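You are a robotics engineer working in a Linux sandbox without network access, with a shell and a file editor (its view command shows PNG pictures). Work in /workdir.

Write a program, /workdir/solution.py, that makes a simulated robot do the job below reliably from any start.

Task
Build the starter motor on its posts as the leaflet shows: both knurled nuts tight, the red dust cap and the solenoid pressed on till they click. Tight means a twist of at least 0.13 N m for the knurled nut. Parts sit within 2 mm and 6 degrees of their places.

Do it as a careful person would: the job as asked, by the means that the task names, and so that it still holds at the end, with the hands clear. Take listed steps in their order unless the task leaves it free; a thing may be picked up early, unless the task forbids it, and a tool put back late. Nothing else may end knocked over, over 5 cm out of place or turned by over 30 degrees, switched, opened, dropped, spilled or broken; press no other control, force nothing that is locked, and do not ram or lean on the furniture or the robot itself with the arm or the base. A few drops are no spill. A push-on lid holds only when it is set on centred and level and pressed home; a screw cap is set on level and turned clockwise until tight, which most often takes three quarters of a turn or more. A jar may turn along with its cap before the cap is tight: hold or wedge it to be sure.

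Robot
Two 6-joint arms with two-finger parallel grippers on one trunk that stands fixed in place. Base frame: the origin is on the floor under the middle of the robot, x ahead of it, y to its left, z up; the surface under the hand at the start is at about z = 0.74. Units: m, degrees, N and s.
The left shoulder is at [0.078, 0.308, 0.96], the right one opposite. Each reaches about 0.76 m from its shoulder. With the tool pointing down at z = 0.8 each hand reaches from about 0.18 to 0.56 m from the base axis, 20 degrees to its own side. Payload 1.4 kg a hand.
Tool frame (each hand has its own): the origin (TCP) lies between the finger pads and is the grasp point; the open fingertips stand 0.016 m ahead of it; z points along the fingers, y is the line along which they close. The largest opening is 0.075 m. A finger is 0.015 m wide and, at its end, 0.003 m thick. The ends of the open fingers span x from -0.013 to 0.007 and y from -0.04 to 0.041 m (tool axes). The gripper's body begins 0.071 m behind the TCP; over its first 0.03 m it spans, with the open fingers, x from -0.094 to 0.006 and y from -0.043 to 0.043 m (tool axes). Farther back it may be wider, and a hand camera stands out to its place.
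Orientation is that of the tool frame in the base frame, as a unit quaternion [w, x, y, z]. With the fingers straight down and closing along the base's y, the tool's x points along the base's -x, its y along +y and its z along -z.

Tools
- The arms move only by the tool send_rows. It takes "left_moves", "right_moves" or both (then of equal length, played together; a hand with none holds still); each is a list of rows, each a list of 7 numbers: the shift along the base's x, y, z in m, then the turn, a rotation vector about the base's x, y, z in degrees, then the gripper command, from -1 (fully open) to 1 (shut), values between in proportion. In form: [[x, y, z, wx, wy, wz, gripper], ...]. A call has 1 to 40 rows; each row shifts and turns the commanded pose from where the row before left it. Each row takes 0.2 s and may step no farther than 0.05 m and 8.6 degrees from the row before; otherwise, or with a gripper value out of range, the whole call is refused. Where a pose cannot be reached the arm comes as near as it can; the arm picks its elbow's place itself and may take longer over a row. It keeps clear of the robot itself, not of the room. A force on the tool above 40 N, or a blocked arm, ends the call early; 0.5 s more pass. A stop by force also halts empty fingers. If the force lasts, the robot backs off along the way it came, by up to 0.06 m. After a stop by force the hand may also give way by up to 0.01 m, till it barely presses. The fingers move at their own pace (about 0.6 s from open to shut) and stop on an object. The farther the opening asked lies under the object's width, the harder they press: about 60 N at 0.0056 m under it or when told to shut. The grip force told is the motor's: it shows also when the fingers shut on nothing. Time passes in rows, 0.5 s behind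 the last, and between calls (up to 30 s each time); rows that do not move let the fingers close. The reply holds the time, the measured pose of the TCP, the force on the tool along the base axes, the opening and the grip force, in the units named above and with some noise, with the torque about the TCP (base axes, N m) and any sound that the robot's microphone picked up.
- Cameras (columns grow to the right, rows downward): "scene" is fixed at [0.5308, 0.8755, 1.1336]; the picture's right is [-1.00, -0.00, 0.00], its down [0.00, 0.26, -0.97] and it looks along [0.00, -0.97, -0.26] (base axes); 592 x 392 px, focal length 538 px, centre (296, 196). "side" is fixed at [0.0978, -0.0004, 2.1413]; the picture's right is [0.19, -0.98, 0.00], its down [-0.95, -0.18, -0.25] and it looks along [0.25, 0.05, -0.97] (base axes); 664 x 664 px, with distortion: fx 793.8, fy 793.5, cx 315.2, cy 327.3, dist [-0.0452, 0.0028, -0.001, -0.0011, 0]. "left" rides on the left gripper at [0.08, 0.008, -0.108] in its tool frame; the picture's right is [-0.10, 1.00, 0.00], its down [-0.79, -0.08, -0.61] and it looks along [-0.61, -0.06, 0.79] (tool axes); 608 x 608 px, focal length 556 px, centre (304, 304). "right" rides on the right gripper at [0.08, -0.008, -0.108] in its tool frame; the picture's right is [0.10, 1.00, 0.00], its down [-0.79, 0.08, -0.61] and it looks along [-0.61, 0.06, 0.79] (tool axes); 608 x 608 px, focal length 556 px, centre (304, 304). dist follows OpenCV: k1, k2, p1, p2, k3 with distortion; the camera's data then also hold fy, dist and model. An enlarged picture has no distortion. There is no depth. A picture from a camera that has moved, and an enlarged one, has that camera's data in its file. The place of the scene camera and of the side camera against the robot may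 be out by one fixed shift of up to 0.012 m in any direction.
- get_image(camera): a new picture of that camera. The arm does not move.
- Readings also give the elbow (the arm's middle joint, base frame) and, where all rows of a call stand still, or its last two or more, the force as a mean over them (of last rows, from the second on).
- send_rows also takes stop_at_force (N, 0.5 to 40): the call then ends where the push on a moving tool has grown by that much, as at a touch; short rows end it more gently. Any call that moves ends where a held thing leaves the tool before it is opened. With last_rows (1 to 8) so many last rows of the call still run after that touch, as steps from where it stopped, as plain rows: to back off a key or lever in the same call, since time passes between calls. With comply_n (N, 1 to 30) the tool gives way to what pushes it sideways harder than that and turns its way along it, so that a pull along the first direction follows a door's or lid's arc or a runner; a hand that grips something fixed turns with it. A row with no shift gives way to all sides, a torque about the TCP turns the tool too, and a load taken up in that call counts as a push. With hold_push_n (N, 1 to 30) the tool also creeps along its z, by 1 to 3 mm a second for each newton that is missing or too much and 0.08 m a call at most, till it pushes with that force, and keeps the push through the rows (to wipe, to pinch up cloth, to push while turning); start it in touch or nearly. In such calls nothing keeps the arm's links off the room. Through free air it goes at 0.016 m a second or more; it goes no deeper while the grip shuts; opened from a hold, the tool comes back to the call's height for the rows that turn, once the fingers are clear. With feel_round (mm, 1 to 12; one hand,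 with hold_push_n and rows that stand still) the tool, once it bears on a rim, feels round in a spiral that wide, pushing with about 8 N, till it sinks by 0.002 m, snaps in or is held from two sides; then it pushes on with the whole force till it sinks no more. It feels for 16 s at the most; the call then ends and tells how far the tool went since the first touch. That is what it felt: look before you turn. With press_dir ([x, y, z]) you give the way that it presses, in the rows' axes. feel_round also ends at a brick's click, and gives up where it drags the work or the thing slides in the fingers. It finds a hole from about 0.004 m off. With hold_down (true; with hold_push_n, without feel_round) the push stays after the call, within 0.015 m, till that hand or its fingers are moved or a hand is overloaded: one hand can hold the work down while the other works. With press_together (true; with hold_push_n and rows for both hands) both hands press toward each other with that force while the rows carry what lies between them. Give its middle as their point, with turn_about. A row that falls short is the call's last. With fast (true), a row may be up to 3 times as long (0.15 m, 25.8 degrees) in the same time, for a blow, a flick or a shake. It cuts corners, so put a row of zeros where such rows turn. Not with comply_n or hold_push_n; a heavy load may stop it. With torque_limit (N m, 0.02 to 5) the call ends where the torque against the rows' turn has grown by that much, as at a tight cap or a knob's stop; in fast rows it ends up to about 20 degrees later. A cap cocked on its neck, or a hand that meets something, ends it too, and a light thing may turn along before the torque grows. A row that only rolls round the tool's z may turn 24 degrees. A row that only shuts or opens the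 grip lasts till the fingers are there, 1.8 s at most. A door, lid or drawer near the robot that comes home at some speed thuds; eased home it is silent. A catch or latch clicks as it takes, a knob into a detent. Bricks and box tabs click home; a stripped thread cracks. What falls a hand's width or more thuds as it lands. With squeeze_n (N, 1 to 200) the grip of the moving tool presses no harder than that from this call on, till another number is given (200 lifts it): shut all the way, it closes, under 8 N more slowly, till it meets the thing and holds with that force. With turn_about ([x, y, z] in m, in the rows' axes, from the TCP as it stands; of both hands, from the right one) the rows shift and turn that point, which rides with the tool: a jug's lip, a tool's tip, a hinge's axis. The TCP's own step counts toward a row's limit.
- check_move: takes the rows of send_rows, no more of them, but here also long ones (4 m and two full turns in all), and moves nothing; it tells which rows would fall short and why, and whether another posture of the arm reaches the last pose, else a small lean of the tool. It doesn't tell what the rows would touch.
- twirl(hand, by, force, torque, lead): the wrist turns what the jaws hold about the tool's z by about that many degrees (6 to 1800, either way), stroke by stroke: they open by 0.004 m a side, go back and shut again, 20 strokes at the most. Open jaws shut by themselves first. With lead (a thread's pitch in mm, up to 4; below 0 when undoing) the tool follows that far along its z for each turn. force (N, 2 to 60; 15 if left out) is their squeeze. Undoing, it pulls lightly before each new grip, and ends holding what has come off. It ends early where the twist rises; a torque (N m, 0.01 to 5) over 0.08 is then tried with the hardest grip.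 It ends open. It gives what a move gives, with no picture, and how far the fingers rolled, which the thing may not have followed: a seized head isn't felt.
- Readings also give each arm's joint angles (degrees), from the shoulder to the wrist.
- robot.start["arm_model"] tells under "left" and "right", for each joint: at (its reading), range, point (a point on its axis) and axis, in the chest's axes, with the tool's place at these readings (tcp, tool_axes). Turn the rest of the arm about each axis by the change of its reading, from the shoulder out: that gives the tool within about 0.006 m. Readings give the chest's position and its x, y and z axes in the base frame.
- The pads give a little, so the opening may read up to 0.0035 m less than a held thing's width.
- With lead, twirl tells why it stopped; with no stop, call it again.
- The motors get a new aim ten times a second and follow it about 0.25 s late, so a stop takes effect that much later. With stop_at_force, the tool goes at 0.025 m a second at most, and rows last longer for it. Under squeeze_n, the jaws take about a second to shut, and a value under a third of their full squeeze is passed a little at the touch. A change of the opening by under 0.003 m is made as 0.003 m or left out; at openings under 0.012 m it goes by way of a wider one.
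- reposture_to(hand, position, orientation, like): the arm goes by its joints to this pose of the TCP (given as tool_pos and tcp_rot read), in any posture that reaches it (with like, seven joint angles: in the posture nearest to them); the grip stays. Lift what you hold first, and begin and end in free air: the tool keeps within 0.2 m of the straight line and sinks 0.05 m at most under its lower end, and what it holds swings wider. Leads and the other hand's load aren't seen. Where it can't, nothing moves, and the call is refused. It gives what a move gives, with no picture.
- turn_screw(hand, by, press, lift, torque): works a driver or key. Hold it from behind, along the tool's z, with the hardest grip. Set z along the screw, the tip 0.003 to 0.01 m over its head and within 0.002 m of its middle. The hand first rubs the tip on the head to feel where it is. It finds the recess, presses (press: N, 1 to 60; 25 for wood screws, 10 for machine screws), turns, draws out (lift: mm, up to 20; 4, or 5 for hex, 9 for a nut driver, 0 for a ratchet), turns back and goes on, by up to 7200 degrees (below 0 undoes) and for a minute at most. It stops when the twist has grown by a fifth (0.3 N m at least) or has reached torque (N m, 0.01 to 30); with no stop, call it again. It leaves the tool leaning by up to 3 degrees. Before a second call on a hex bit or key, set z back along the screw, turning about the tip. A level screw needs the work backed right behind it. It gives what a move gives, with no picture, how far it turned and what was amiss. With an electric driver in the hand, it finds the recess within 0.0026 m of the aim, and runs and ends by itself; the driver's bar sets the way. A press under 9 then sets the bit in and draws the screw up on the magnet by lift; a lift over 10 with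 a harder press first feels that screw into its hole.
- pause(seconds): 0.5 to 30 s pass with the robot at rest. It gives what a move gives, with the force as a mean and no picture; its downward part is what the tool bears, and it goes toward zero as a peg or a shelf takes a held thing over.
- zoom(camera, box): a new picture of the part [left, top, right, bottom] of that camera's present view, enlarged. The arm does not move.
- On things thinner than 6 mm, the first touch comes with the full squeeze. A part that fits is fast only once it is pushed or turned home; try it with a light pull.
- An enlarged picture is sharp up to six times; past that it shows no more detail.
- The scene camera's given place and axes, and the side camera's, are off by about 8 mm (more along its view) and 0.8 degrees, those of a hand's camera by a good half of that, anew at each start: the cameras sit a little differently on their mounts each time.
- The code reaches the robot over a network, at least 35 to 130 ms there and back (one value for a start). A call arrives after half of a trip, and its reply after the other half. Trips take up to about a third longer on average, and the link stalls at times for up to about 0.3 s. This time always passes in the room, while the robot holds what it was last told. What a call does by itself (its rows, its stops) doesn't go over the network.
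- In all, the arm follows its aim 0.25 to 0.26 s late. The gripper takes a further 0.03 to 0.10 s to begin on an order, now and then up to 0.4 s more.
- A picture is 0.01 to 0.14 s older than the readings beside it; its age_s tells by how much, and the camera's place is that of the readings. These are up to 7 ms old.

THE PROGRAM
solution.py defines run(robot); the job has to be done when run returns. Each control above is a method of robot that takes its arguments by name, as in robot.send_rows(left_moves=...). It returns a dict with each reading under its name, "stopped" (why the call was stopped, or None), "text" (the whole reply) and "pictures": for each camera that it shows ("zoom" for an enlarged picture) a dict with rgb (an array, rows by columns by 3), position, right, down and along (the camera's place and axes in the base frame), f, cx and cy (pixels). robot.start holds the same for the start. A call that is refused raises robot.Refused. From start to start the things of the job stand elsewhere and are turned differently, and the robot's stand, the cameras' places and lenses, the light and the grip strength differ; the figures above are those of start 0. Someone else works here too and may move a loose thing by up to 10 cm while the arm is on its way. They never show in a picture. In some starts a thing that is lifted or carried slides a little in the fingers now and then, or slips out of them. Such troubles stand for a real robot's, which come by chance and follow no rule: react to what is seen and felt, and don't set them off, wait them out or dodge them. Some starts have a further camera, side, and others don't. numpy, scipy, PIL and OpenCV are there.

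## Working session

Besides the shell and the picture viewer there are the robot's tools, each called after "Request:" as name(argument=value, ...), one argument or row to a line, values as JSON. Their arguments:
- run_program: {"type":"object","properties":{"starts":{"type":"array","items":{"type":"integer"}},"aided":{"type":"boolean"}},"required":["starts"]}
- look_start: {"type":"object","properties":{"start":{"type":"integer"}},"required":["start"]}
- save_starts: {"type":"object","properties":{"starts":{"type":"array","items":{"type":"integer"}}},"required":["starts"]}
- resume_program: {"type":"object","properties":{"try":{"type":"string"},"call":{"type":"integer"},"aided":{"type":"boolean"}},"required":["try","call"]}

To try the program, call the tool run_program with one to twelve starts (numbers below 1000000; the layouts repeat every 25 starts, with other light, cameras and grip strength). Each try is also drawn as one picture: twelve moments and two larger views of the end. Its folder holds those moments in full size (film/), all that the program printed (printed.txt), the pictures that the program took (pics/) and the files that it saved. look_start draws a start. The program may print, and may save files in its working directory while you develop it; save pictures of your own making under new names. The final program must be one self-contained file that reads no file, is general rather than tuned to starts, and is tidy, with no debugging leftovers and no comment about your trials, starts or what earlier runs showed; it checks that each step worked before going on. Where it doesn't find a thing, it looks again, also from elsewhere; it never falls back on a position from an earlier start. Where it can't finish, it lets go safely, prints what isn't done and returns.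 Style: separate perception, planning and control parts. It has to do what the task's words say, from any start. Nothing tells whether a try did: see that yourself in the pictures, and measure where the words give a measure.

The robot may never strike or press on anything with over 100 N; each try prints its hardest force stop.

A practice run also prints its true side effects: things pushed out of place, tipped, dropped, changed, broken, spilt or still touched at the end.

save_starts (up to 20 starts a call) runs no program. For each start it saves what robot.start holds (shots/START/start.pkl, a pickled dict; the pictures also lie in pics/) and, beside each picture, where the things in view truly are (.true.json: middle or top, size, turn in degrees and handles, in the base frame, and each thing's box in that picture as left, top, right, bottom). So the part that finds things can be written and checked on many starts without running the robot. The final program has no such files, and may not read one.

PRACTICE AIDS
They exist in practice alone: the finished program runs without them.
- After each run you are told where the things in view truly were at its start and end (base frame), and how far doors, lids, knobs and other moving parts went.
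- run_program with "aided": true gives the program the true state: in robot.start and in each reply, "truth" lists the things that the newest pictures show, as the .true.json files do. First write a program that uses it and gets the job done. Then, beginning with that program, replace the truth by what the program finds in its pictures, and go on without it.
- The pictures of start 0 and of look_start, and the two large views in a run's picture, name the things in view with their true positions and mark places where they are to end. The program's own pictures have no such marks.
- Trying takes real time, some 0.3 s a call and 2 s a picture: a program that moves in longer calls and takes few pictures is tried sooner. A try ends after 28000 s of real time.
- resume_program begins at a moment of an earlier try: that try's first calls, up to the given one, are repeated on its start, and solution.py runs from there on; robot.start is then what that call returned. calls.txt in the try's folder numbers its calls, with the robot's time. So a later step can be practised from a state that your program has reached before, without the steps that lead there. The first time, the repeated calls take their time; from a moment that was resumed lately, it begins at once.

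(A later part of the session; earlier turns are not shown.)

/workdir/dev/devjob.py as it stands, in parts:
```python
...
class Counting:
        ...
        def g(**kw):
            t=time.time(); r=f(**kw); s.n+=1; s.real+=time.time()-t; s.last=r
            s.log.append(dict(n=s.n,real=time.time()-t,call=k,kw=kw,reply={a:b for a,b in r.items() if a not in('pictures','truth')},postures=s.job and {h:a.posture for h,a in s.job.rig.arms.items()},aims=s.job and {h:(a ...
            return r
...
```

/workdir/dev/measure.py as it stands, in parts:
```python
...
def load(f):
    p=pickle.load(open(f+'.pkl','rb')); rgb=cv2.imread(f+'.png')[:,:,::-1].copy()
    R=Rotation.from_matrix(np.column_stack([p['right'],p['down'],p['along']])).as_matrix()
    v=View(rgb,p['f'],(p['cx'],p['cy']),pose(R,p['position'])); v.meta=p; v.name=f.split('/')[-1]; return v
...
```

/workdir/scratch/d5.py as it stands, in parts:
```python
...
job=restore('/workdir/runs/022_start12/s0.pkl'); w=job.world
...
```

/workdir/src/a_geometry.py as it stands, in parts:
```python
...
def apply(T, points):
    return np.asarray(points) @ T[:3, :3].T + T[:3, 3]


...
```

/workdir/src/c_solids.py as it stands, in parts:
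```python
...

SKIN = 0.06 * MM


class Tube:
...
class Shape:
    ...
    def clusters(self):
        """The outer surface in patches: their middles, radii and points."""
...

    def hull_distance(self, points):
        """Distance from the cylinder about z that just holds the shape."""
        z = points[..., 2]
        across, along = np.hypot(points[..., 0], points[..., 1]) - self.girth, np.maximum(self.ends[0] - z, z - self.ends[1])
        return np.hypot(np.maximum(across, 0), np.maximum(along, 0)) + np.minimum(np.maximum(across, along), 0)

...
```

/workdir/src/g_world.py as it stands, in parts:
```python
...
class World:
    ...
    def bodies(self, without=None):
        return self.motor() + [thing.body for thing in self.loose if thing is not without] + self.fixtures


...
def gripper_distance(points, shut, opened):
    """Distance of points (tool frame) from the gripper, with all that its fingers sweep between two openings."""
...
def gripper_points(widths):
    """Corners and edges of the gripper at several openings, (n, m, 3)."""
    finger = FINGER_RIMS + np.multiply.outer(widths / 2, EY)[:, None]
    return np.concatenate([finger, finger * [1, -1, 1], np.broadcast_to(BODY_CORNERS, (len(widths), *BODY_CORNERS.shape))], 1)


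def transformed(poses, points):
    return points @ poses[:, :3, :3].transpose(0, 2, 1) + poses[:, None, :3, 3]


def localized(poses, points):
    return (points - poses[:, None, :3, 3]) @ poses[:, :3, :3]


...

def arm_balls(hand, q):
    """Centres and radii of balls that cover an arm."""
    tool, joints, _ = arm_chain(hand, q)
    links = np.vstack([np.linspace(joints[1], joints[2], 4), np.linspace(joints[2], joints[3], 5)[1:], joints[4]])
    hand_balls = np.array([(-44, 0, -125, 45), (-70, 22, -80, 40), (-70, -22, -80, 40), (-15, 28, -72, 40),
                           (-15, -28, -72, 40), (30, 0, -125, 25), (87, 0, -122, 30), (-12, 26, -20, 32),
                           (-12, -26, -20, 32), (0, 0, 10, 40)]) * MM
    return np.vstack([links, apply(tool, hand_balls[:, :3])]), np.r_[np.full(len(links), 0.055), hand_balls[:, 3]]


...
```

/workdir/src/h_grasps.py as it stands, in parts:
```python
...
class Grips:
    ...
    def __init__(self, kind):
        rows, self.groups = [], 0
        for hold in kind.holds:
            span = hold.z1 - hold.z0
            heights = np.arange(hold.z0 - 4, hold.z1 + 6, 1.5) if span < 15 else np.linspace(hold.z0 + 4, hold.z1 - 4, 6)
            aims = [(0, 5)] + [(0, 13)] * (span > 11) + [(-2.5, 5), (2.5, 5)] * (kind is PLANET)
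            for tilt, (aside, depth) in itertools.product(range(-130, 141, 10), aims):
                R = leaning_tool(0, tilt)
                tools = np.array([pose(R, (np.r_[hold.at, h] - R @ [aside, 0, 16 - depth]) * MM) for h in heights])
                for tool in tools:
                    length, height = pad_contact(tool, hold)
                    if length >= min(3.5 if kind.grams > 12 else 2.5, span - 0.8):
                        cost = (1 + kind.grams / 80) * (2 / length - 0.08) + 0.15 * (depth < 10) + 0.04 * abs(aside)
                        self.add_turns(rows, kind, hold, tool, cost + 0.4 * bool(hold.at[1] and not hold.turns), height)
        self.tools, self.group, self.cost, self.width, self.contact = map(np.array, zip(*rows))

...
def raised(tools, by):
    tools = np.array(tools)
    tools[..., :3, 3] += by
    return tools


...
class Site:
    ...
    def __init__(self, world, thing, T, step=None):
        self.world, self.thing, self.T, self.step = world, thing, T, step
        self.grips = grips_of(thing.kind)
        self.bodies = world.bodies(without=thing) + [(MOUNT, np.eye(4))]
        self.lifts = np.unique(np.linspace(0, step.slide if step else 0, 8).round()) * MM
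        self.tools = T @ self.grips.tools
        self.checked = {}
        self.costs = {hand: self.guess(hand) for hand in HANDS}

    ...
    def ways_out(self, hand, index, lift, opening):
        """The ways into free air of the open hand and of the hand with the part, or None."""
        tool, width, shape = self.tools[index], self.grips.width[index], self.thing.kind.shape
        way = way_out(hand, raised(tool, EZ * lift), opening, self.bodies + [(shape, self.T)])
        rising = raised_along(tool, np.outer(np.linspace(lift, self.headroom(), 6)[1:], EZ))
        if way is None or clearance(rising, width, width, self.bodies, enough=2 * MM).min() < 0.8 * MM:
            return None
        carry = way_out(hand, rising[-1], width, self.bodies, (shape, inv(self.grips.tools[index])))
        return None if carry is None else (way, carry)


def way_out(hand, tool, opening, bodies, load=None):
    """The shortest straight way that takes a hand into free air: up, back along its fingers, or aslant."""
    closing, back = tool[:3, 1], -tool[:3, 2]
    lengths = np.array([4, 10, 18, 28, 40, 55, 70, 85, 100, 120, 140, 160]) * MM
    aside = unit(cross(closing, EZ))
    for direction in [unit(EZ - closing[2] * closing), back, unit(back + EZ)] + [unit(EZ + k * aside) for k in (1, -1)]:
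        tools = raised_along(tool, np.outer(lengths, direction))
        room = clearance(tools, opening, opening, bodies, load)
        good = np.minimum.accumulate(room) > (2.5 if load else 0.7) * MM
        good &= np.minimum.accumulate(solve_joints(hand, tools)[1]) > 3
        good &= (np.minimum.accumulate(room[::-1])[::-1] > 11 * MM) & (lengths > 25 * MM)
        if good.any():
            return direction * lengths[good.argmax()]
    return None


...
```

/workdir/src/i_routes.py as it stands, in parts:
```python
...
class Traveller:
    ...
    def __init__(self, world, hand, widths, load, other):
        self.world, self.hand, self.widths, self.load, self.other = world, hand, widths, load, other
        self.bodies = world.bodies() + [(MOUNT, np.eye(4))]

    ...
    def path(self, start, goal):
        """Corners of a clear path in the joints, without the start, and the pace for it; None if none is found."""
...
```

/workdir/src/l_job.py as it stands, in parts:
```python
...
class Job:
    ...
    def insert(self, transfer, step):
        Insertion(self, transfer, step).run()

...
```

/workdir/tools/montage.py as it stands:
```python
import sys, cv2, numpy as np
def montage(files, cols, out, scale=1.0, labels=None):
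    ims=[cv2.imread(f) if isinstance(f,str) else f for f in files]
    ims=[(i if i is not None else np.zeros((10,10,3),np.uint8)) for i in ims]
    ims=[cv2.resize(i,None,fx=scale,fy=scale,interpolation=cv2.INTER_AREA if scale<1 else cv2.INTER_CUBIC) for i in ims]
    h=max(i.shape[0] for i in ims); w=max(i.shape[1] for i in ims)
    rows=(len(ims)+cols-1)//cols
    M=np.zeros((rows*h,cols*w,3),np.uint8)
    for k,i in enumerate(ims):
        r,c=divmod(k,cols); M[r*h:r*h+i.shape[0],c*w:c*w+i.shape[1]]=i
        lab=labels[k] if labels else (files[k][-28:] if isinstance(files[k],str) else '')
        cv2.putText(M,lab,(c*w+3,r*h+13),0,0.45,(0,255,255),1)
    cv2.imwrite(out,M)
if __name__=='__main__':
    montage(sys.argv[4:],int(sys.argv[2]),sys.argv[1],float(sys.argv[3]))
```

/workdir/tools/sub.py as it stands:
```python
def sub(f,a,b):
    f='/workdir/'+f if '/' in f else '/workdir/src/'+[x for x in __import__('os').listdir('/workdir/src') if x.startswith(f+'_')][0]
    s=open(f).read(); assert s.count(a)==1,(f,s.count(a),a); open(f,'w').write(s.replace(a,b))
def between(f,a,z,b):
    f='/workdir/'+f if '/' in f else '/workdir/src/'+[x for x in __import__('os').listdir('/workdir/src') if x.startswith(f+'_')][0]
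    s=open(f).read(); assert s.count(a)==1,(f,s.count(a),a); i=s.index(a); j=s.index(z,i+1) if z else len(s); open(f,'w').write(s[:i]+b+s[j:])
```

```bash
cd /workdir && cat src/e_fitting.py src/f_calibration.py dev/devjob.py dev/layouts.py
```

```text
from d_parts import *

EDGE_BIAS = 0.08 * MM


class View:
    """A picture with its camera's pose (x right, y down, z ahead)."""

    def __init__(self, rgb, f, centre, camera):
        self.rgb, self.f, self.centre, self.camera = rgb, f, np.array(centre, float), camera
        self.size = np.array(rgb.shape[1::-1])
        self.doubt, self.doubt_point = np.zeros((6, 6)), np.zeros(3)
        self._levels = {}

    @property
    def eye(self):
        return self.camera[:3, 3]

    def project(self, points):
        local = (np.asarray(points) - self.eye) @ self.camera[:3, :3]
        return local[..., :2] / np.maximum(local[..., 2:], 1e-3) * self.f + self.centre

    def rays(self, pixels):
        flat = (np.asarray(pixels, float) - self.centre) / self.f
        return np.concatenate([flat, np.ones_like(flat[..., :1])], -1) @ self.camera[:3, :3].T

    def on_level(self, pixels, z):
        rays = self.rays(pixels)
        return self.eye + rays * ((z - self.eye[2]) / np.minimum(rays[..., 2:], -1e-3))

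    def pixel_size(self, point):
        return max((point - self.eye) @ self.camera[:3, 2], 0.02) / self.f

    def shows(self, pixels, border=3):
        return ((pixels > border) & (pixels < self.size - border)).all(-1)

    def gradients(self, level):
        """Colour gradients of the picture shrunk by 2**level, in units of its noise floor."""
        if level not in self._levels:
            image = np.log(self.rgb.astype(np.float32) + 30)
            if level:
                image = cv2.resize(image, None, fx=0.5 ** level, fy=0.5 ** level, interpolation=cv2.INTER_AREA)
            image = cv2.GaussianBlur(image, (0, 0), 0.7 if level else 0.9)
            gx, gy = cv2.Scharr(image, -1, 1, 0) / 32, cv2.Scharr(image, -1, 0, 1) / 32
            floor = max(3.0 * np.median(np.sqrt((gx[::3, ::3] ** 2 + gy[::3, ::3] ** 2).sum(2))), 0.016)
            self._levels[level] = np.dstack([gx, gy]) / min(floor, 0.04)
        return self._levels[level]

    def find_edges(self, pixels, normals, spread):
        """Offsets (pixels) along the normals to the likeliest edges near by, and how distinct those are (0 to 1)."""
        level = int(np.clip(math.log2(max(np.median(spread), 1) / 1.6), 0, 3))
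        scale = 2 ** level
        reach = int(min(3 * np.max(spread) / scale + 2, 24))
        steps = np.arange(-reach, reach + 1, dtype=np.float32)
        spots = ((pixels / scale - 0.5)[:, None] + normals[:, None] * steps[:, None]).astype(np.float32)
        g = cv2.remap(self.gradients(level), spots[..., 0], spots[..., 1], cv2.INTER_LINEAR)
        nx, ny = (normals[:, None, k:k + 1].astype(np.float32) for k in (0, 1))
        across = ((g[..., :3] * nx + g[..., 3:] * ny) ** 2).sum(2)
        aligned = across / ((g ** 2).sum(2) + 1e-6)
        g = np.sqrt(across)
        before, here, after = g[:, :-2], g[:, 1:-1], g[:, 2:]
        offsets = (steps[1:-1] + 0.5 * (after - before) / np.maximum(2 * here - before - after, 1e-6)) * scale
        distinct = (across / (across + 1) * aligned ** 3)[:, 1:-1] * ((here >= before) & (here > after))
        merit = distinct * np.sqrt(here) / (1 + (offsets / spread[:, None]) ** 2 / 2) ** 2
        rows, best = np.arange(len(pixels)), merit.argmax(1)
        found = distinct[rows, best]
        return np.where(found > 0, offsets[rows, best], 0.0), found


def seen_edges(shape, T, view, occluders=(), most=600):
    """The edge points of a shape at pose T that a view shows, in the shape's frame."""
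    edges = shape.outline(apply(inv(T), view.eye), most)
    points = apply(T, edges[0])
    keep = view.shows(view.project(points)) & ((points - view.eye) @ view.camera[:3, 2] > 0.03)
    keep[keep] = ~hidden(view.eye, points[keep], occluders)
    return [e[keep] for e in edges]


def project_edges(view, T, points, tangents):
    """World points, their pixels, the edges' normals in the picture, and pixels moved along those per metre."""
    world = apply(T, points)
    R = view.camera[:3, :3]
    local, along = (world - view.eye) @ R, tangents @ T[:3, :3].T @ R
    flat = local[:, :2] / local[:, 2:]
    direction = along[:, :2] - flat * along[:, 2:]
    normals = direction[:, ::-1] * [1, -1] / (np.linalg.norm(direction, axis=1, keepdims=True) + 1e-9)
    rates = np.c_[normals, -(normals * flat).sum(1)] * (view.f / local[:, 2:]) @ R.T
    return world, flat * view.f + view.centre, normals, rates


def stiffness(shift, tilt, R=None):
    """Information matrix of a pose from its spreads (mm, degrees; one or three values) along the axes R."""
    spreads = np.r_[np.broadcast_to(shift, 3) * MM, np.radians(np.broadcast_to(tilt, 3))]
    axes = np.kron(np.eye(2), np.eye(3) if R is None else R)
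    return axes @ np.diag(spreads ** -2.0) @ axes.T


def carried(offset):
    """Turns a small motion (shift, turn) about one point into the same motion about the point offset from it."""
    M = np.eye(6)
    M[:3, 3:] = np.cross(offset, np.eye(3))
    return M


def nudged(T, motion, point):
    return shifted(turned_about(T, rot(motion[3:]), point), motion[:3])


def motion_between(A, B, point):
    """The small motion about a point that takes pose A to pose B."""
    M = B @ inv(A)
    return np.r_[apply(M, point) - point, rotvec(M[:3, :3])]


class Fit:
    """A fitted pose, the share of its edges that each view bears out, and its information about a point."""

    def __init__(self, T, scores, counts, information, point, seen_at):
        self.T, self.scores, self.counts = T, np.array(scores), np.array(counts)
        self.information, self.point, self.seen_at = information, point, seen_at
        self.count = self.counts.sum()
        self.score = self.scores @ self.counts / max(self.count, 1)

    def covariance(self, point):
        M = carried(point - self.point)
        return M @ np.linalg.inv(self.information) @ M.T


def view_doubt(view, shape, point):
    """Covariance of where a view puts a shape that no number of edges makes smaller."""
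    ray = point - view.eye
    M = carried(point - view.doubt_point)
    doubt = M @ view.doubt @ M.T + np.diag([EDGE_BIAS ** 2] * 3 + [(EDGE_BIAS / shape.radius) ** 2] * 3)
    doubt[:3, :3] += np.outer(ray, ray) * (1.5 * EDGE_BIAS / shape.radius) ** 2
    return doubt


def match_edges(view, T, edges, spread):
    """For each edge point: the picture's nearest edge, how distinct that is, the search width and a weight."""
    points, tangents, rough, contour = edges
    world, pixels, normals, _ = project_edges(view, T, points, tangents)
    size = view.pixel_size(world.mean(0))
    width = np.hypot(max(spread / size, 1.0), rough / size)
    offsets, distinct = view.find_edges(pixels, normals, width)
    return pixels + normals * offsets[:, None], distinct, width, np.where(contour, 1.0, 0.6)


def fit_pose(shape, start, views, prior, occluders=(), slack=2.0, pivot=None, expected=None, most=600, finest=0.12,
             edges=None):
    """Pulls a shape's edges onto the edges of the views. slack (mm) is how far off the start may be.

    prior is the information matrix about the pose expected (the start if left out), for shifts of the pivot
    (in the shape's frame) and turns about it. Each view may see the shape a little off, as its doubt allows."""
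    pivot = shape.middle if pivot is None else pivot
    expected = start if expected is None else expected
    T, information, offsets = start, prior, np.zeros((len(views), 6))
    scores, counts = np.zeros(len(views)), np.zeros(len(views))
    finest = max(finest * MM, min(view.pixel_size(apply(T, shape.middle)) for view in views))
    stages = max(int(math.log(finest / (slack * MM)) / math.log(0.62) + 0.6), 0)
    spreads = [slack * MM * 0.62 ** k for k in range(stages)] + [finest] * 2
    M = carried(T[:3, :3] @ (pivot - shape.middle))
    doubts = [M @ view_doubt(view, shape, apply(T, shape.middle)) @ M.T for view in views]
    given, edges = edges, [edges] * len(views)
    for stage, spread in enumerate(spreads):
        seen_at = [nudged(T, offset, apply(T, pivot)) for offset in offsets]
        if given is None and (stage % 3 == 0 or stage == len(spreads) - 1):
            edges = [seen_edges(shape, at, view, occluders, most) for view, at in zip(views, seen_at)]
        matches = {k: match_edges(view, seen_at[k], edges[k], spread)
                   for k, view in enumerate(views) if len(edges[k][0]) > 3}
        for _ in range(2):
            centre = apply(T, pivot)
            information, pull = prior.copy(), -prior @ motion_between(expected, T, apply(expected, pivot))
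            terms, scores[:], counts[:] = {}, 0, 0
            for k, (targets, distinct, width, weight) in matches.items():
                world, pixels, normals, rates = project_edges(views[k], nudged(T, offsets[k], centre), *edges[k][:2])
                residual = ((targets - pixels) * normals).sum(1)
                J = np.c_[rates, np.cross(world - centre, rates)]
                w = distinct * weight / (1 + (residual / width) ** 2) ** 1.5 / (2 * width) ** 2
                H = (J.T * w) @ J
                K = np.linalg.inv(np.eye(6) + H @ doubts[k])
                terms[k] = K @ H, K @ (J.T @ (w * residual) + H @ offsets[k])
                information, pull = information + terms[k][0], pull + terms[k][1]
                borne = np.minimum(distinct * 1.5, 1) / (1 + (residual / width / 1.5) ** 4)
                scores[k], counts[k] = borne @ weight / weight.sum(), len(weight)
            step = np.linalg.solve(information, pull)
            T = nudged(T, step, centre)
            for k, (H, b) in terms.items():
                offsets[k] = doubts[k] @ (b - H @ step)
    centre = apply(T, pivot)
    return Fit(T, scores, counts, information, centre, [nudged(T, offset, centre) for offset in offsets])


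def orientation_maps(view, level):
    """For each of eight edge directions, how well each pixel of the shrunk picture shows an edge that way."""
    key = ("orientation", level)
    if key not in view._levels:
        g = view.gradients(level)
        total = (g ** 2).sum(2)
        maps = []
        for a in np.arange(8) * np.pi / 8:
            across = ((g[..., :3] * math.cos(a) + g[..., 3:] * math.sin(a)) ** 2).sum(2)
            maps.append(across / (across + 3) * (across / (total + 1e-6)) ** 4)
        maps = np.array(maps, np.float32)
        clutter = cv2.blur(maps.mean(0), (9, 9))
        view._levels[key] = np.pad(maps - clutter, ((0, 0), (128, 128), (128, 128)))
    return view._levels[key]


def slide_search(shape, T, view, reach, occluders=(), grain=0.7, most=150, edges=None):
    """Slides a shape across the picture by up to reach (mm); gives the best match's merit and shift in pixels."""
    size = view.pixel_size(apply(T, shape.middle))
    level = int(np.clip(round(math.log2(grain * MM / size)), 0, 3))
    scale = 2 ** level
    points, tangents, _, contour = edges or seen_edges(shape, T, view, occluders, most)
    if len(points) < 8:
        return 0.0, np.zeros(2)
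    _, pixels, normals, _ = project_edges(view, T, points, tangents)
    maps = orientation_maps(view, level)
    w = int(np.clip(reach * MM / size / scale, 1, 120))
    bins = np.round(np.arctan2(normals[:, 1], normals[:, 0]) * 8 / np.pi).astype(int) % 8
    spots = np.clip(pixels / scale, 0, view.size / scale - 1).astype(int) + 128
    total = np.zeros((2 * w + 1, 2 * w + 1), np.float32)
    for k, (u, v), outer in zip(bins.tolist(), spots.tolist(), contour.tolist()):
        patch = maps[k, v - w:v + w + 1, u - w:u + w + 1]
        total += patch if outer else 0.6 * patch
    v, u = np.unravel_index(total.argmax(), total.shape)
    return total[v, u] / np.where(contour, 1.0, 0.6).sum(), np.array([u - w, v - w], float) * scale


def slid(T, view, shift, point, level=False):
    """The pose moved so that point goes by shift pixels: at the same depth, or with level at the same height."""
    pixel = view.project(point) + shift
    if level:
        return shifted(T, view.on_level(pixel, point[2]) - point)
    return shifted(T, view.eye + view.rays(pixel) * ((point - view.eye) @ view.camera[:3, 2]) - point)


def swung(T, view, shift, point):
    """The pose turned about the camera so that point goes by shift pixels."""
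    return turned_about(T, aligning(point - view.eye, view.rays(view.project(point) + shift)), view.eye)
from e_fitting import *
from b_kinematics import *

Posture = namedtuple("Posture", "hand q lash")
USUAL_PLAY = 0.13
ARM_SCATTER = np.diag([(0.55 * MM) ** 2] * 3 + [math.radians(0.14) ** 2] * 3)


def camera_pose(picture):
    axes = np.column_stack([picture["right"], picture["down"], picture["along"]])
    return pose(Rotation.from_matrix(axes).as_matrix(), picture["position"])


def view_of(picture, camera=None):
    return View(picture["rgb"], picture["f"], (picture["cx"], picture["cy"]),
                camera_pose(picture) if camera is None else camera)


class Calibration:
    """Where the hands, their cameras and the bench truly are, learnt from pictures by a Kalman filter.

    For each hand the state holds the joints' offsets (degrees), the play of the first joint (degrees) and the error
    of the camera's mount (mm, degrees); then come the bench's position (mm) and turn (degrees)."""

    def __init__(self, start):
        self.given_mounts = {hand: inv(arm_chain(hand, joint_reading(start, hand))[0])
                             @ camera_pose(start["pictures"][hand]) for hand in HANDS}
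        self.state = np.r_[np.zeros(26), 400, 0, 740 + BOARD_THICKNESS / MM, 0]
        spreads = 2 * [1.0, 0.7, 1.0, 1.7, 1.7, 1.7, 0.05, 3, 3, 4.5, 0.3, 0.3, 0.3] + [200, 200, 2, 10]
        self.covariance = np.diag(np.square(spreads, dtype=float))

    def of_hand(self, hand, state=None):
        return (self.state if state is None else state)[13 * HANDS.index(hand):][:13]

    def offsets(self, hand, lash=0.0, state=None):
        mine = self.of_hand(hand, state)
        return mine[:6] - np.eye(6)[0] * lash * (USUAL_PLAY + mine[6])

    def mount(self, hand, state=None):
        mine = self.of_hand(hand, state)
        return self.given_mounts[hand] @ pose(rot(np.radians(mine[10:])), mine[7:10] * MM)

    def tool(self, posture, state=None):
        return arm_chain(posture.hand, posture.q + self.offsets(posture.hand, posture.lash, state))[0]

    def camera(self, posture, state=None):
        return self.tool(posture, state) @ self.mount(posture.hand, state)

    def bench(self, state=None):
        x, y, z, yaw = (self.state if state is None else state)[26:]
        return pose(turn(EZ, yaw), np.array([x, y, z]) * MM)

    def guess_bench(self, T):
        self.state[[26, 27, 29]] = *T[:2, 3] / MM, yaw_of(T[:3, 0])

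    def slopes(self, error_of, state, hand):
        error, slopes = error_of(state), np.zeros((6, len(state)))
        for k in [*range(13 * HANDS.index(hand), 13 * HANDS.index(hand) + 13), 26, 27, 28, 29]:
            slopes[:, k] = (error_of(state + 0.01 * np.eye(len(state))[k]) - error) / 0.01
        return error, slopes

    def correct(self, error_of, noise, hand):
        """Takes in one measurement unless it is far out. Tells whether it did."""
        state = self.state
        for _ in range(2):
            error, slopes = self.slopes(error_of, state, hand)
            error = error + slopes @ (self.state - state)
            weight = np.linalg.inv(slopes @ self.covariance @ slopes.T + noise)
            gain = self.covariance @ slopes.T @ weight
            state = self.state - gain @ error
        if error @ weight @ error > 60:
            return False
        self.state, self.covariance = state, self.covariance - gain @ slopes @ self.covariance
        return True

    def learn_bench(self, posture, view, fit):
        """Learns from where a hand's camera saw the housing."""
        seen = inv(view.camera) @ fit.T
        return self.correct(lambda state: motion_between(self.camera(posture, state) @ seen, self.bench(state), fit.point),
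                            fit.covariance(fit.point) + ARM_SCATTER, posture.hand)

    def learn_mount(self, hand, camera, fit):
        """Learns from where a camera, taken to sit at a pose in the tool frame, saw its own fingers."""
        seen = inv(camera) @ fit.T
        return self.correct(lambda state: motion_between(self.mount(hand, state) @ seen, np.eye(4), fit.point),
                            fit.covariance(fit.point), hand)

    def doubt(self, posture, point):
        """Covariance of where a hand's camera puts a point against the bench."""
        seen = inv(self.camera(posture)) @ self.bench()
        _, slopes = self.slopes(lambda state: motion_between(self.camera(posture, state) @ seen, self.bench(state), point),
                                self.state, posture.hand)
        return slopes @ self.covariance @ slopes.T + ARM_SCATTER


def finger_pair(width):
    """The ends of both fingers as one shape in the tool frame."""
    return Shape([solid.placed(pose(p=EY * side * width / 2)) for side in (-1, 1) for solid in FINGERS[side].solids[:4]])


def fit_fingers(view, width, reach):
    """Finds a hand's own fingers in a view whose camera pose is given in the tool frame."""
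    shape = finger_pair(width)
    points, tangents, rough, contour = seen_edges(shape, np.eye(4), view, most=2000)
    keep = contour & (points[:, 2] > -45 * MM)
    edges = [e[keep] for e in (points, tangents, rough, contour)]
    starts = []
    for nearer in np.linspace(-reach, reach, 7) * MM:
        T = pose(p=unit(view.eye) * nearer)
        merit, shift = slide_search(shape, T, view, reach, edges=edges, grain=0.4)
        starts.append((merit, slid(T, view, shift, T[:3, 3])))
    start = max(starts, key=lambda s: s[0])[1]
    return fit_pose(shape, start, [view], stiffness(12, 0.4), slack=1.5, pivot=view.eye, expected=np.eye(4), edges=edges)
"""The job with notes and overlay pictures, for practice runs."""
import sys,os,time,pickle,traceback
for p in ('src','dev','tools'): sys.path.insert(0,'/workdir/'+p)
from l_job import *
import j_arms,k_sight,l_job
from montage import montage
np.set_printoptions(precision=2,suppress=True,linewidth=200)
LOG=open('notes.txt','w')
def devlog(*w): print(*w,file=LOG,flush=True)
for m in list(sys.modules.values()):
    if getattr(m,'__file__','') and '/workdir/src/' in (m.__file__ or '') and hasattr(m,'log'): m.log=devlog
def draw(v,items,occ):
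    im=(255*(v.rgb[:,:,::-1]/255.)**.75).astype(np.uint8).copy()
    for (sh,T),col in zip(items,((0,255,0),(255,0,255),(0,255,255))):
        P=seen_edges(sh,T,v,occ+[b for b in items if b[0] is not sh],most=1500)[0]
        for u in v.project(apply(T,P)): cv2.circle(im,(int((u[0]-.5)*16),int((u[1]-.5)*16)),10,col,-1,cv2.LINE_AA,4)
    return im
class DevJob(Job):
    count=0
    def note(self,tag,views=(),shapes=(),**kw):
        self.count+=1; out=[]
        for k,x in kw.items():
            if k=='fit': out.append('score %s n %s'%(x.scores,x.counts.astype(int)))
            elif k in('moved','miss','sd'): out.append('%s %s'%(k,np.r_[x[:3]/MM,np.degrees(x[3:])]))
            else: out.append('%s %s'%(k,x))
        devlog('%3d %.1f'%(self.count,self.rig.reply['t']),tag,*out)
        if views:
            os.makedirs('n',exist_ok=True)
            ims=[draw(v,[(sh,Ts[i]) for sh,Ts in shapes],self.sight.hands(v,True)) for i,v in enumerate(views)]
            cv2.imwrite('n/%03d_%s.jpg'%(self.count,tag.replace(' ','_')),np.hstack(ims),[1,92])
BYNAME={k.name:k for k in KINDS}; BYNAME['starter armature']=ARMATURE
def from_truth(job,truth):
    for t in truth:
        k=BYNAME.get(t['name'])
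        if k is None: continue
        R=turn(EZ,t['yaw']+(90 if k in(BRACKET,CARRIER) else 0)); job.world.loose.append(Thing(k,pose(R,np.array(t['centre'])-R@k.shape.middle)))
    if abs(truth[0]['centre'][0]-.624)<.002:
        w=job.world; w.fixtures=[(k.shape,w.bench@pose(None,p)) for k,p in zip(HOLDERS,((.1305,-.0802,0),(.122,.1188,0)))]
        w.loose+=[Thing(CAP,pose(None,(.279,.04,.7395))),Thing(SOLENOID,resting_pose(SOLENOID,np.array([.635,-.19,.7395]),'lying',180))]
import copyreg
def kind_named(n): return BYNAME[n]
copyreg.pickle(Kind,lambda k:(kind_named,(k.name,)))
def dump(job,name,**more):
    w=job.world; sh=w._shape; w._shape=(-1,None)
    pickle.dump(dict(world=w,arms=job.rig.arms,cal=job.calibration.__dict__,lenses=job.sight.lenses,reply={k:v for k,v in job.rig.reply.items() if k!='pictures'},count=job.count,**more),open(name,'wb')); w._shape=sh
def restore(name,robot=None):
    d=pickle.load(open(name,'rb')); job=DevJob.__new__(DevJob); job.robot=robot; job.count=d['count']
    job.calibration=Calibration.__new__(Calibration); job.calibration.__dict__=d['cal']
    job.rig=Rig.__new__(Rig); job.rig.__dict__.update(robot=robot,calibration=job.calibration,reply=d['reply'],arms=d['arms'])
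    job.world=d['world']; job.sight=Sight.__new__(Sight); job.sight.__dict__.update(robot=robot,rig=job.rig,calibration=job.calibration,lenses=d['lenses'],world=job.world)
    job.saved=d; return job
class Counting:
    """wraps the robot, counts calls"""
    def __init__(s,robot,n=0): s._r=robot; s.start=robot.start; s.Refused=robot.Refused; s.n=n; s.real=0; s.log=[]; s.job=None
    def __getattr__(s,k):
        f=getattr(s._r,k)
        def g(**kw):
            t=time.time(); r=f(**kw); s.n+=1; s.real+=time.time()-t; s.last=r
            s.log.append(dict(n=s.n,real=time.time()-t,call=k,kw=kw,reply={a:b for a,b in r.items() if a not in('pictures','truth')},postures=s.job and {h:a.posture for h,a in s.job.rig.arms.items()},aims=s.job and {h:(a.aim.copy(),a.way.copy()) for h,a in s.job.rig.arms.items()}))
            return r
        return g
def drive(robot,state,first,last):
    """state: None (from the start) or a run folder whose s{first}.pkl is restored"""
    t0=time.time(); robot=Counting(robot)
    if state: job=restore(f'/workdir/runs/{state}/s{first}.pkl',robot); robot.n=job.saved['call']
    else: job=DevJob(robot)
    robot.job=job
    try:
        if not state: job.calibrate(); from_truth(job,robot.start['truth'])
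        for i in range(first,last+1):
            dump(job,f's{i}.pkl',call=robot.n); devlog('STEP',i,'call',robot.n,'real %.0f in calls %.0f'%(time.time()-t0,robot.real))
            if i<last: job.build(STEPS[i])
    except Exception:
        devlog(traceback.format_exc()); dump(job,'crash.pkl',call=robot.n)
    pickle.dump(robot.log,open('log.pkl','wb'))
import glob,json
def views_of_run(run,cal):
    """all hand-camera pictures of a run (not resumed) with poses by a calibration"""
    d='/workdir/runs/'+run; L=pickle.load(open(d+'/log.pkl','rb')); files=[f for f in sorted(glob.glob(d+'/pics/*.png')) if '/000_' not in f]; out=[]; last=None
    for e in L:
        if e['call'] in('get_image','zoom'):
            f=files.pop(0); j=json.load(open(f[:-4]+'.json')); h=e['kw']['camera']
            if h not in HANDS: continue
            p=e.get('postures',{}).get(h) or Posture(h,joint_reading(last,h),0)
            v=View(cv2.imread(f)[:,:,::-1].copy(),j['f'],(j['cx'],j['cy']),cal.camera(p)); v.posture=p; v.width=last[h+'_width']; v.file=f; out.append(v)
        elif 'left_width' in e['reply']: last=e['reply']
    return out
import sys,json,glob,pickle,time
sys.path.insert(0,'/workdir/src'); sys.path.insert(0,'/workdir/scratch'); sys.path.insert(0,'/workdir/dev')
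from h_grasps import *
np.set_printoptions(precision=3,suppress=True,linewidth=170)
BYNAME={k.name:k for k in KINDS}; BYNAME['starter armature']=ARMATURE
def truth(s):
    T={}
    for f in sorted(glob.glob(f'/workdir/shots/{s}/pics/*.true.json')):
        for t in json.load(open(f))['things']: T[(t['name'],tuple(t['centre']))]=t
    return list(T.values())
def rough_world(s,rng):
    import t_house
    try: H=pickle.load(open(f'/workdir/scratch/house_{s}.pkl','rb'))
    except OSError:
        st=pickle.load(open(f'/workdir/shots/{s}/start.pkl','rb')); v=t_house.mkview(st['pictures']['scene']); c,q=t_house.board_middle(v); f,C=t_house.find(v,c); H=(f.T,c); pickle.dump(H,open(f'/workdir/scratch/house_{s}.pkl','wb'))
    w=World(pose(p=[*H[0][:2,3],0.752])); w.board=H[1][:2]
    for t in truth(s):
        k=BYNAME.get(t['name'])
        if k is None: continue
        R=turn(heading(rng.uniform(0,360)),t['tilt'])@turn(EZ,t['yaw']); th=Thing(k,pose(R,np.array(t['centre'])-R@k.shape.middle))
        if t['tilt']==0 or t['tilt']>70:
            z=t['foot_top_z'][0]
        w.loose.append(th)
    return w
```

```bash
cd /workdir && cat scratch/d5.py scratch/d3.py tools/sub.py; grep -n "clusters\|clearance(" src/*.py
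```

```text
import sys,os,cProfile,pstats; sys.path.insert(0,'/workdir/dev'); os.chdir('/workdir/scratch')
from devjob import *
job=restore('/workdir/runs/022_start12/s0.pkl'); w=job.world
pr=cProfile.Profile(); pr.enable()
for step in STEPS:
    th=next(t for t in w.loose if t.kind is step.kind); t=time.time(); tr=next_transfer(w,th,step,w.seat(step))
    if tr: T=tr.target.tools[tr.give.index]; print(step.kind.name,tr.hand,'%.1f'%tr.cost,T[:3,2],'lift',round(tr.give.lift*1e3),'w',tr.source.grips.width[tr.take.index],'direct' if tr.target.step else 'stage','%.1fs'%(time.time()-t))
    else: print(step.kind.name,'NONE','%.1fs'%(time.time()-t))
    w.loose.remove(th); w.built.append(Thing(step.kind,seat_pose(step)))
pr.disable(); pstats.Stats(pr).sort_stats('cumtime').print_stats(18)
import sys,os; sys.path.insert(0,'/workdir/dev'); os.chdir('/workdir/scratch')
from devjob import *
from collections import Counter
job=restore('/workdir/runs/%s/s%s.pkl'%(sys.argv[1],sys.argv[2])); step=STEPS[int(sys.argv[2])]; w=job.world
th=next(t for t in w.loose if t.kind is step.kind); site=Site(w,th,job.world.seat(step),step)
for h in HANDS:
    rows=np.flatnonzero(np.isfinite(site.costs[h])); wd=site.grips.width[rows]; lift=site.lifts[-1]
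    room=clearance(raised(site.tools[rows],EZ*lift),wd,wd+4*MM,site.bodies,enough=8*MM); print(h,np.sort(room)[::-1][:12]*1e3)
    for k in rows[np.argsort(-room)[:6]]:
        T=site.tools[k]; width=site.grips.width[k]
        rising = raised_along(T, np.outer(np.linspace(lift, site.headroom(), 6)[1:], EZ))
        print(k,T[:3,2],T[:3,1],width,way_out(h,raised(T,EZ*lift),width+4*MM,site.bodies+[(th.kind.shape,site.T)]),clearance(rising,width,width,site.bodies)*1e3,way_out(h,rising[-1],width,site.bodies,(th.kind.shape,inv(site.grips.tools[k]))))
def sub(f,a,b):
    f='/workdir/'+f if '/' in f else '/workdir/src/'+[x for x in __import__('os').listdir('/workdir/src') if x.startswith(f+'_')][0]
    s=open(f).read(); assert s.count(a)==1,(f,s.count(a),a); open(f,'w').write(s.replace(a,b))
def between(f,a,z,b):
    f='/workdir/'+f if '/' in f else '/workdir/src/'+[x for x in __import__('os').listdir('/workdir/src') if x.startswith(f+'_')][0]
    s=open(f).read(); assert s.count(a)==1,(f,s.count(a),a); i=s.index(a); j=s.index(z,i+1) if z else len(s); open(f,'w').write(s[:i]+b+s[j:])
src/c_solids.py:120:        self._edges = self._clusters = None
src/c_solids.py:122:    def clusters(self):
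src/c_solids.py:124:        if self._clusters is None:
src/c_solids.py:130:            self._clusters = centres, radii, members
src/c_solids.py:131:        return self._clusters
src/g_world.py:118:def ground_clearance(world, tools, opened):
src/g_world.py:123:def clearance(tools, shut, opened, bodies, load=None, enough=ROOMY):
src/g_world.py:136:        centres, radii, members = shape.clusters()
src/h_grasps.py:50:        free = clearance(tools[tried], width + 2 * MM, width + 4 * MM, [(kind.shape, np.eye(4))], enough=MM) > 0.3 * MM
src/h_grasps.py:112:        above_ground = ground_clearance(self.world, tools[rows], self.grips.width[rows] + 10 * MM)
src/h_grasps.py:142:            room = clearance(raised(self.tools[rows[live]], EZ * lift), widths[live], openings, self.bodies, enough=8 * MM)
src/h_grasps.py:158:        if way is None or clearance(rising, width, width, self.bodies, enough=2 * MM).min() < 0.8 * MM:
src/h_grasps.py:171:        room = clearance(tools, opening, opening, bodies, load)
src/i_routes.py:22:        centres, radii, _ = shape.clusters()
src/i_routes.py:96:        room = np.minimum(clearance(tools, *self.widths, self.bodies, self.load, PATH_MARGIN),
src/i_routes.py:97:                          ground_clearance(self.world, tools, self.widths[1]))
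```

```bash
cd /workdir && cat > scratch/e1.py <<'EOF'
import sys; sys.path.insert(0,'tools')
from sub import *
between('c','    def clusters(self):','    def hull_distance','''    def patches(self):
        """The outer surface in patches of equal count, the middlemost point of each first, and their radii."""
        if self._patches is None:
            groups = [self.skin[np.abs(self.distance(self.skin)) < 0.5 * MM]]
            while len(groups[0]) > PATCH_POINTS:
                groups = [half for g in groups for half in np.array_split(g[np.argsort(g[:, np.ptp(g, axis=0).argmax()])], 2)]
            points = np.array([np.resize(g[np.argsort(np.linalg.norm(g - g.mean(0), axis=1))], (PATCH_POINTS, 3)) for g in groups])
            self._patches = points, np.linalg.norm(points - points[:, :1], axis=2).max(1)
        return self._patches

''')
sub('c','self._edges = self._clusters = None','self._edges = self._patches = None')
sub('c','SKIN = 0.06 * MM\n','SKIN = 0.06 * MM\nPATCH_POINTS = 24\n')
between('g','def clearance(tools','def arm_balls','''class Obstacles:
    """Bodies, each a (shape, pose), that a hand has to keep clear of."""

    def __init__(self, bodies):
        self.bodies = bodies
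        self.middles = np.array([apply(T, shape.middle) for shape, T in bodies])
        self.sizes = np.array([shape.radius for shape, _ in bodies])
        self.points = np.vstack([apply(T, shape.patches()[0]) for shape, T in bodies])
        self.radii = np.concatenate([shape.patches()[1] for shape, _ in bodies])
        self.owners = np.repeat(np.arange(len(bodies)), [len(shape.patches()[1]) for shape, _ in bodies])

    def clearance(self, tools, shut, opened, load=None, enough=ROOMY):
        """For each tool pose the least distance from the bodies, up to enough. load: shape and pose of what is held."""
        shut, opened = (np.broadcast_to(w, len(tools)) for w in (shut, opened))

        def distance(points, rows=slice(None)):
            local = localized(tools[rows], points)
            d = gripper_distance(local, shut[rows, None], opened[rows, None])
            return d if load is None else np.minimum(d, load[0].hull_distance(apply(inv(load[1]), local)))

        near = np.flatnonzero((distance(self.middles) < self.sizes + enough).any(0)[self.owners])
        rough = distance(self.points[near, 0])
        least = rough.min(1, initial=enough)
        rows, columns = np.nonzero((rough - self.radii[near] < least[:, None]) & (least[:, None] > -MM))
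        fine = distance(self.points[near[columns]], rows).min(1)
        np.minimum.at(least, rows, fine)
        close = (fine < 4 * MM) & (least[rows] > -MM)
        rows, owners = rows[close], self.owners[near[columns[close]]]
        for owner in set(owners.tolist()):
            (shape, T), some = self.bodies[owner], np.unique(rows[owners == owner])
            rims = transformed(inv(T) @ tools[some], gripper_points(opened[some]))
            least[some] = np.minimum(least[some], shape.distance(rims.reshape(-1, 3)).reshape(len(some), -1).min(1))
        return least


''')
between('h','        rows, self.groups = [], 0','        for hold in kind.holds','        rows, self.groups, self.itself = [], 0, Obstacles([(kind.shape, np.eye(4))])\n')
sub('h','clearance(tools[tried], width + 2 * MM, width + 4 * MM, [(kind.shape, np.eye(4))], enough=MM)','self.itself.clearance(tools[tried], width + 2 * MM, width + 4 * MM, enough=MM)')
sub('h','''        self.bodies = world.bodies(without=thing) + [(MOUNT, np.eye(4))]
''','''        self.others = Obstacles(world.bodies(without=thing) + [(MOUNT, np.eye(4))])
        self.all = Obstacles(self.others.bodies + [(thing.kind.shape, T)])
''')
sub('h','clearance(raised(self.tools[rows[live]], EZ * lift), widths[live], openings, self.bodies, enough=8 * MM)','self.others.clearance(raised(self.tools[rows[live]], EZ * lift), widths[live], openings, enough=8 * MM)')
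sub('h','opening, self.bodies + [(shape, self.T)])','opening, self.all)')
sub('h','clearance(rising, width, width, self.bodies, enough=2 * MM)','self.others.clearance(rising, width, width, enough=2 * MM)')
sub('h','width, self.bodies, (shape, inv','width, self.others, (shape, inv')
sub('h','def way_out(hand, tool, opening, bodies, load=None)','def way_out(hand, tool, opening, obstacles, load=None)')
sub('h','room = clearance(tools, opening, opening, bodies, load)','room = obstacles.clearance(tools, opening, opening, load)')
sub('i','''        centres, radii, _ = shape.clusters()
        room = np.minimum(room, (np.linalg.norm(spots[:, None, :2] - apply(T, centres)[:, :2], axis=2) - radii).min(1) - size)
''','''        centres = apply(T, shape.patches()[0][:, 0])
        room = np.minimum(room, np.linalg.norm(spots[:, None, :2] - centres[:, :2], axis=2).min(1) - size - 6 * MM)
''')
sub('i','self.bodies = world.bodies() + [(MOUNT, np.eye(4))]','self.obstacles = Obstacles(world.bodies() + [(MOUNT, np.eye(4))])')
sub('i','clearance(tools, *self.widths, self.bodies, self.load, PATH_MARGIN)','self.obstacles.clearance(tools, *self.widths, self.load, PATH_MARGIN)')
sub('dev/devjob.py',"    job.saved=d; return job","    for sh,_ in job.world.fixtures: sh._patches=None\n    job.saved=d; return job")
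EOF
python3 scratch/e1.py && python3 scratch/d5.py 2>&1 | cut -c1-150 | head -50
```

```text
pinion drive right 3.2 [ 0.21  0.84 -0.5 ] lift 9 w 0.022 direct 1.9s
shift fork left 2.1 [ 0.43  0.25 -0.87] lift 0 w 0.012199999999999999 stage 5.3s
ring gear left 2.4 [ 0.55  0.33 -0.77] lift 3 w 0.052000000000000005 direct 1.8s
planet carrier left 3.2 [ 0.84 -0.21 -0.5 ] lift 31 w 0.0374 direct 7.5s
planet gear right 3.4 [ 0.19  0.74 -0.64] lift 10 w 0.016 direct 2.0s
planet gear left 3.3 [ 0.21 -0.74 -0.64] lift 10 w 0.016 direct 1.5s
planet gear left 3.3 [ 0.  0. -1.] lift 10 w 0.016 direct 3.4s
gear cover plate left 2.1 [ 0.01 -0.77 -0.64] lift 0 w 0.02 direct 0.4s
armature left 0.7 [ 0.17 -0.04 -0.98] lift 0 w 0.0424 direct 2.1s
field frame left 0.7 [ 0.48 -0.12 -0.87] lift 0 w 0.06 direct 2.3s
brush plate NONE 2.1s
end bracket left 1.4 [ 0.09 -0.15 -0.98] lift 0 w 0.02 direct 2.9s
dust cap right 3.1 [-0.04 -0.17 -0.98] lift 0 w 0.026000000000000002 stage 4.2s
knurled nut right 1.5 [ 0.54  0.55 -0.64] lift 0 w 0.018000000000000002 direct 2.4s
knurled nut left 2.0 [ 0.  0. -1.] lift 0 w 0.018000000000000002 direct 2.6s
solenoid plunger right 1.1 [ 0.  0. -1.] lift 0 w 0.022 direct 1.2s
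return spring right 1.3 [ 0.25  0.44 -0.87] lift 0 w 0.0126 direct 2.7s
solenoid right 1.4 [-0.33  0.55 -0.77] lift 0 w 0.042 direct 0.5s
         24258942 function calls (24257421 primitive calls) in 46.787 seconds

   Ordered by: cumulative time
   List reduced from 279 to 18 due to restriction <18>

   ncalls  tottime  percall  cumtime  percall filename:lineno(function)
       18    0.000    0.000   46.779    2.599 /workdir/src/i_routes.py:63(next_transfer)
    45307    1.597    0.000   31.545    0.001 /workdir/src/g_world.py:134(clearance)
       58    0.029    0.001   26.234    0.452 /workdir/src/h_grasps.py:190(best_transfer)
   135921    0.424    0.000   24.946    0.000 /workdir/src/g_world.py:138(distance)
     2491    0.367    0.000   24.407    0.010 /workdir/src/h_grasps.py:129(check)
   135921    8.858    0.000   21.645    0.000 /workdir/src/g_world.py:77(gripper_distance)
       84    0.050    0.001   20.490    0.244 /workdir/src/h_grasps.py:96(__init__)
       15    0.033    0.002   17.738    1.183 /workdir/src/h_grasps.py:66(grips_of)
       15    0.231    0.015   17.706    1.180 /workdir/src/h_grasps.py:29(__init__)
    13775    0.409    0.000   14.475    0.001 /workdir/src/h_grasps.py:45(add_turns)
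     2052    0.040    0.000   12.571    0.006 /workdir/src/h_grasps.py:154(ways_out)
     4089    0.133    0.000   10.412    0.003 /workdir/src/h_grasps.py:165(way_out)
   679605    2.975    0.000    9.460    0.000 /workdir/src/g_world.py:72(box_distance)
        3    0.001    0.000    5.959    1.986 /workdir/src/i_routes.py:41(best_route)
   680804    1.754    0.000    5.757    0.000 {built-in method builtins.sum}
    13775    0.151    0.000    4.211    0.000 /workdir/src/h_grasps.py:62(spins)
  2446578    4.001    0.000    4.001    0.000 /workdir/src/g_world.py:73(<genexpr>)
   301219    0.414    0.000    3.810    0.000 /workdir/src/a_geometry.py:28(turn)
```

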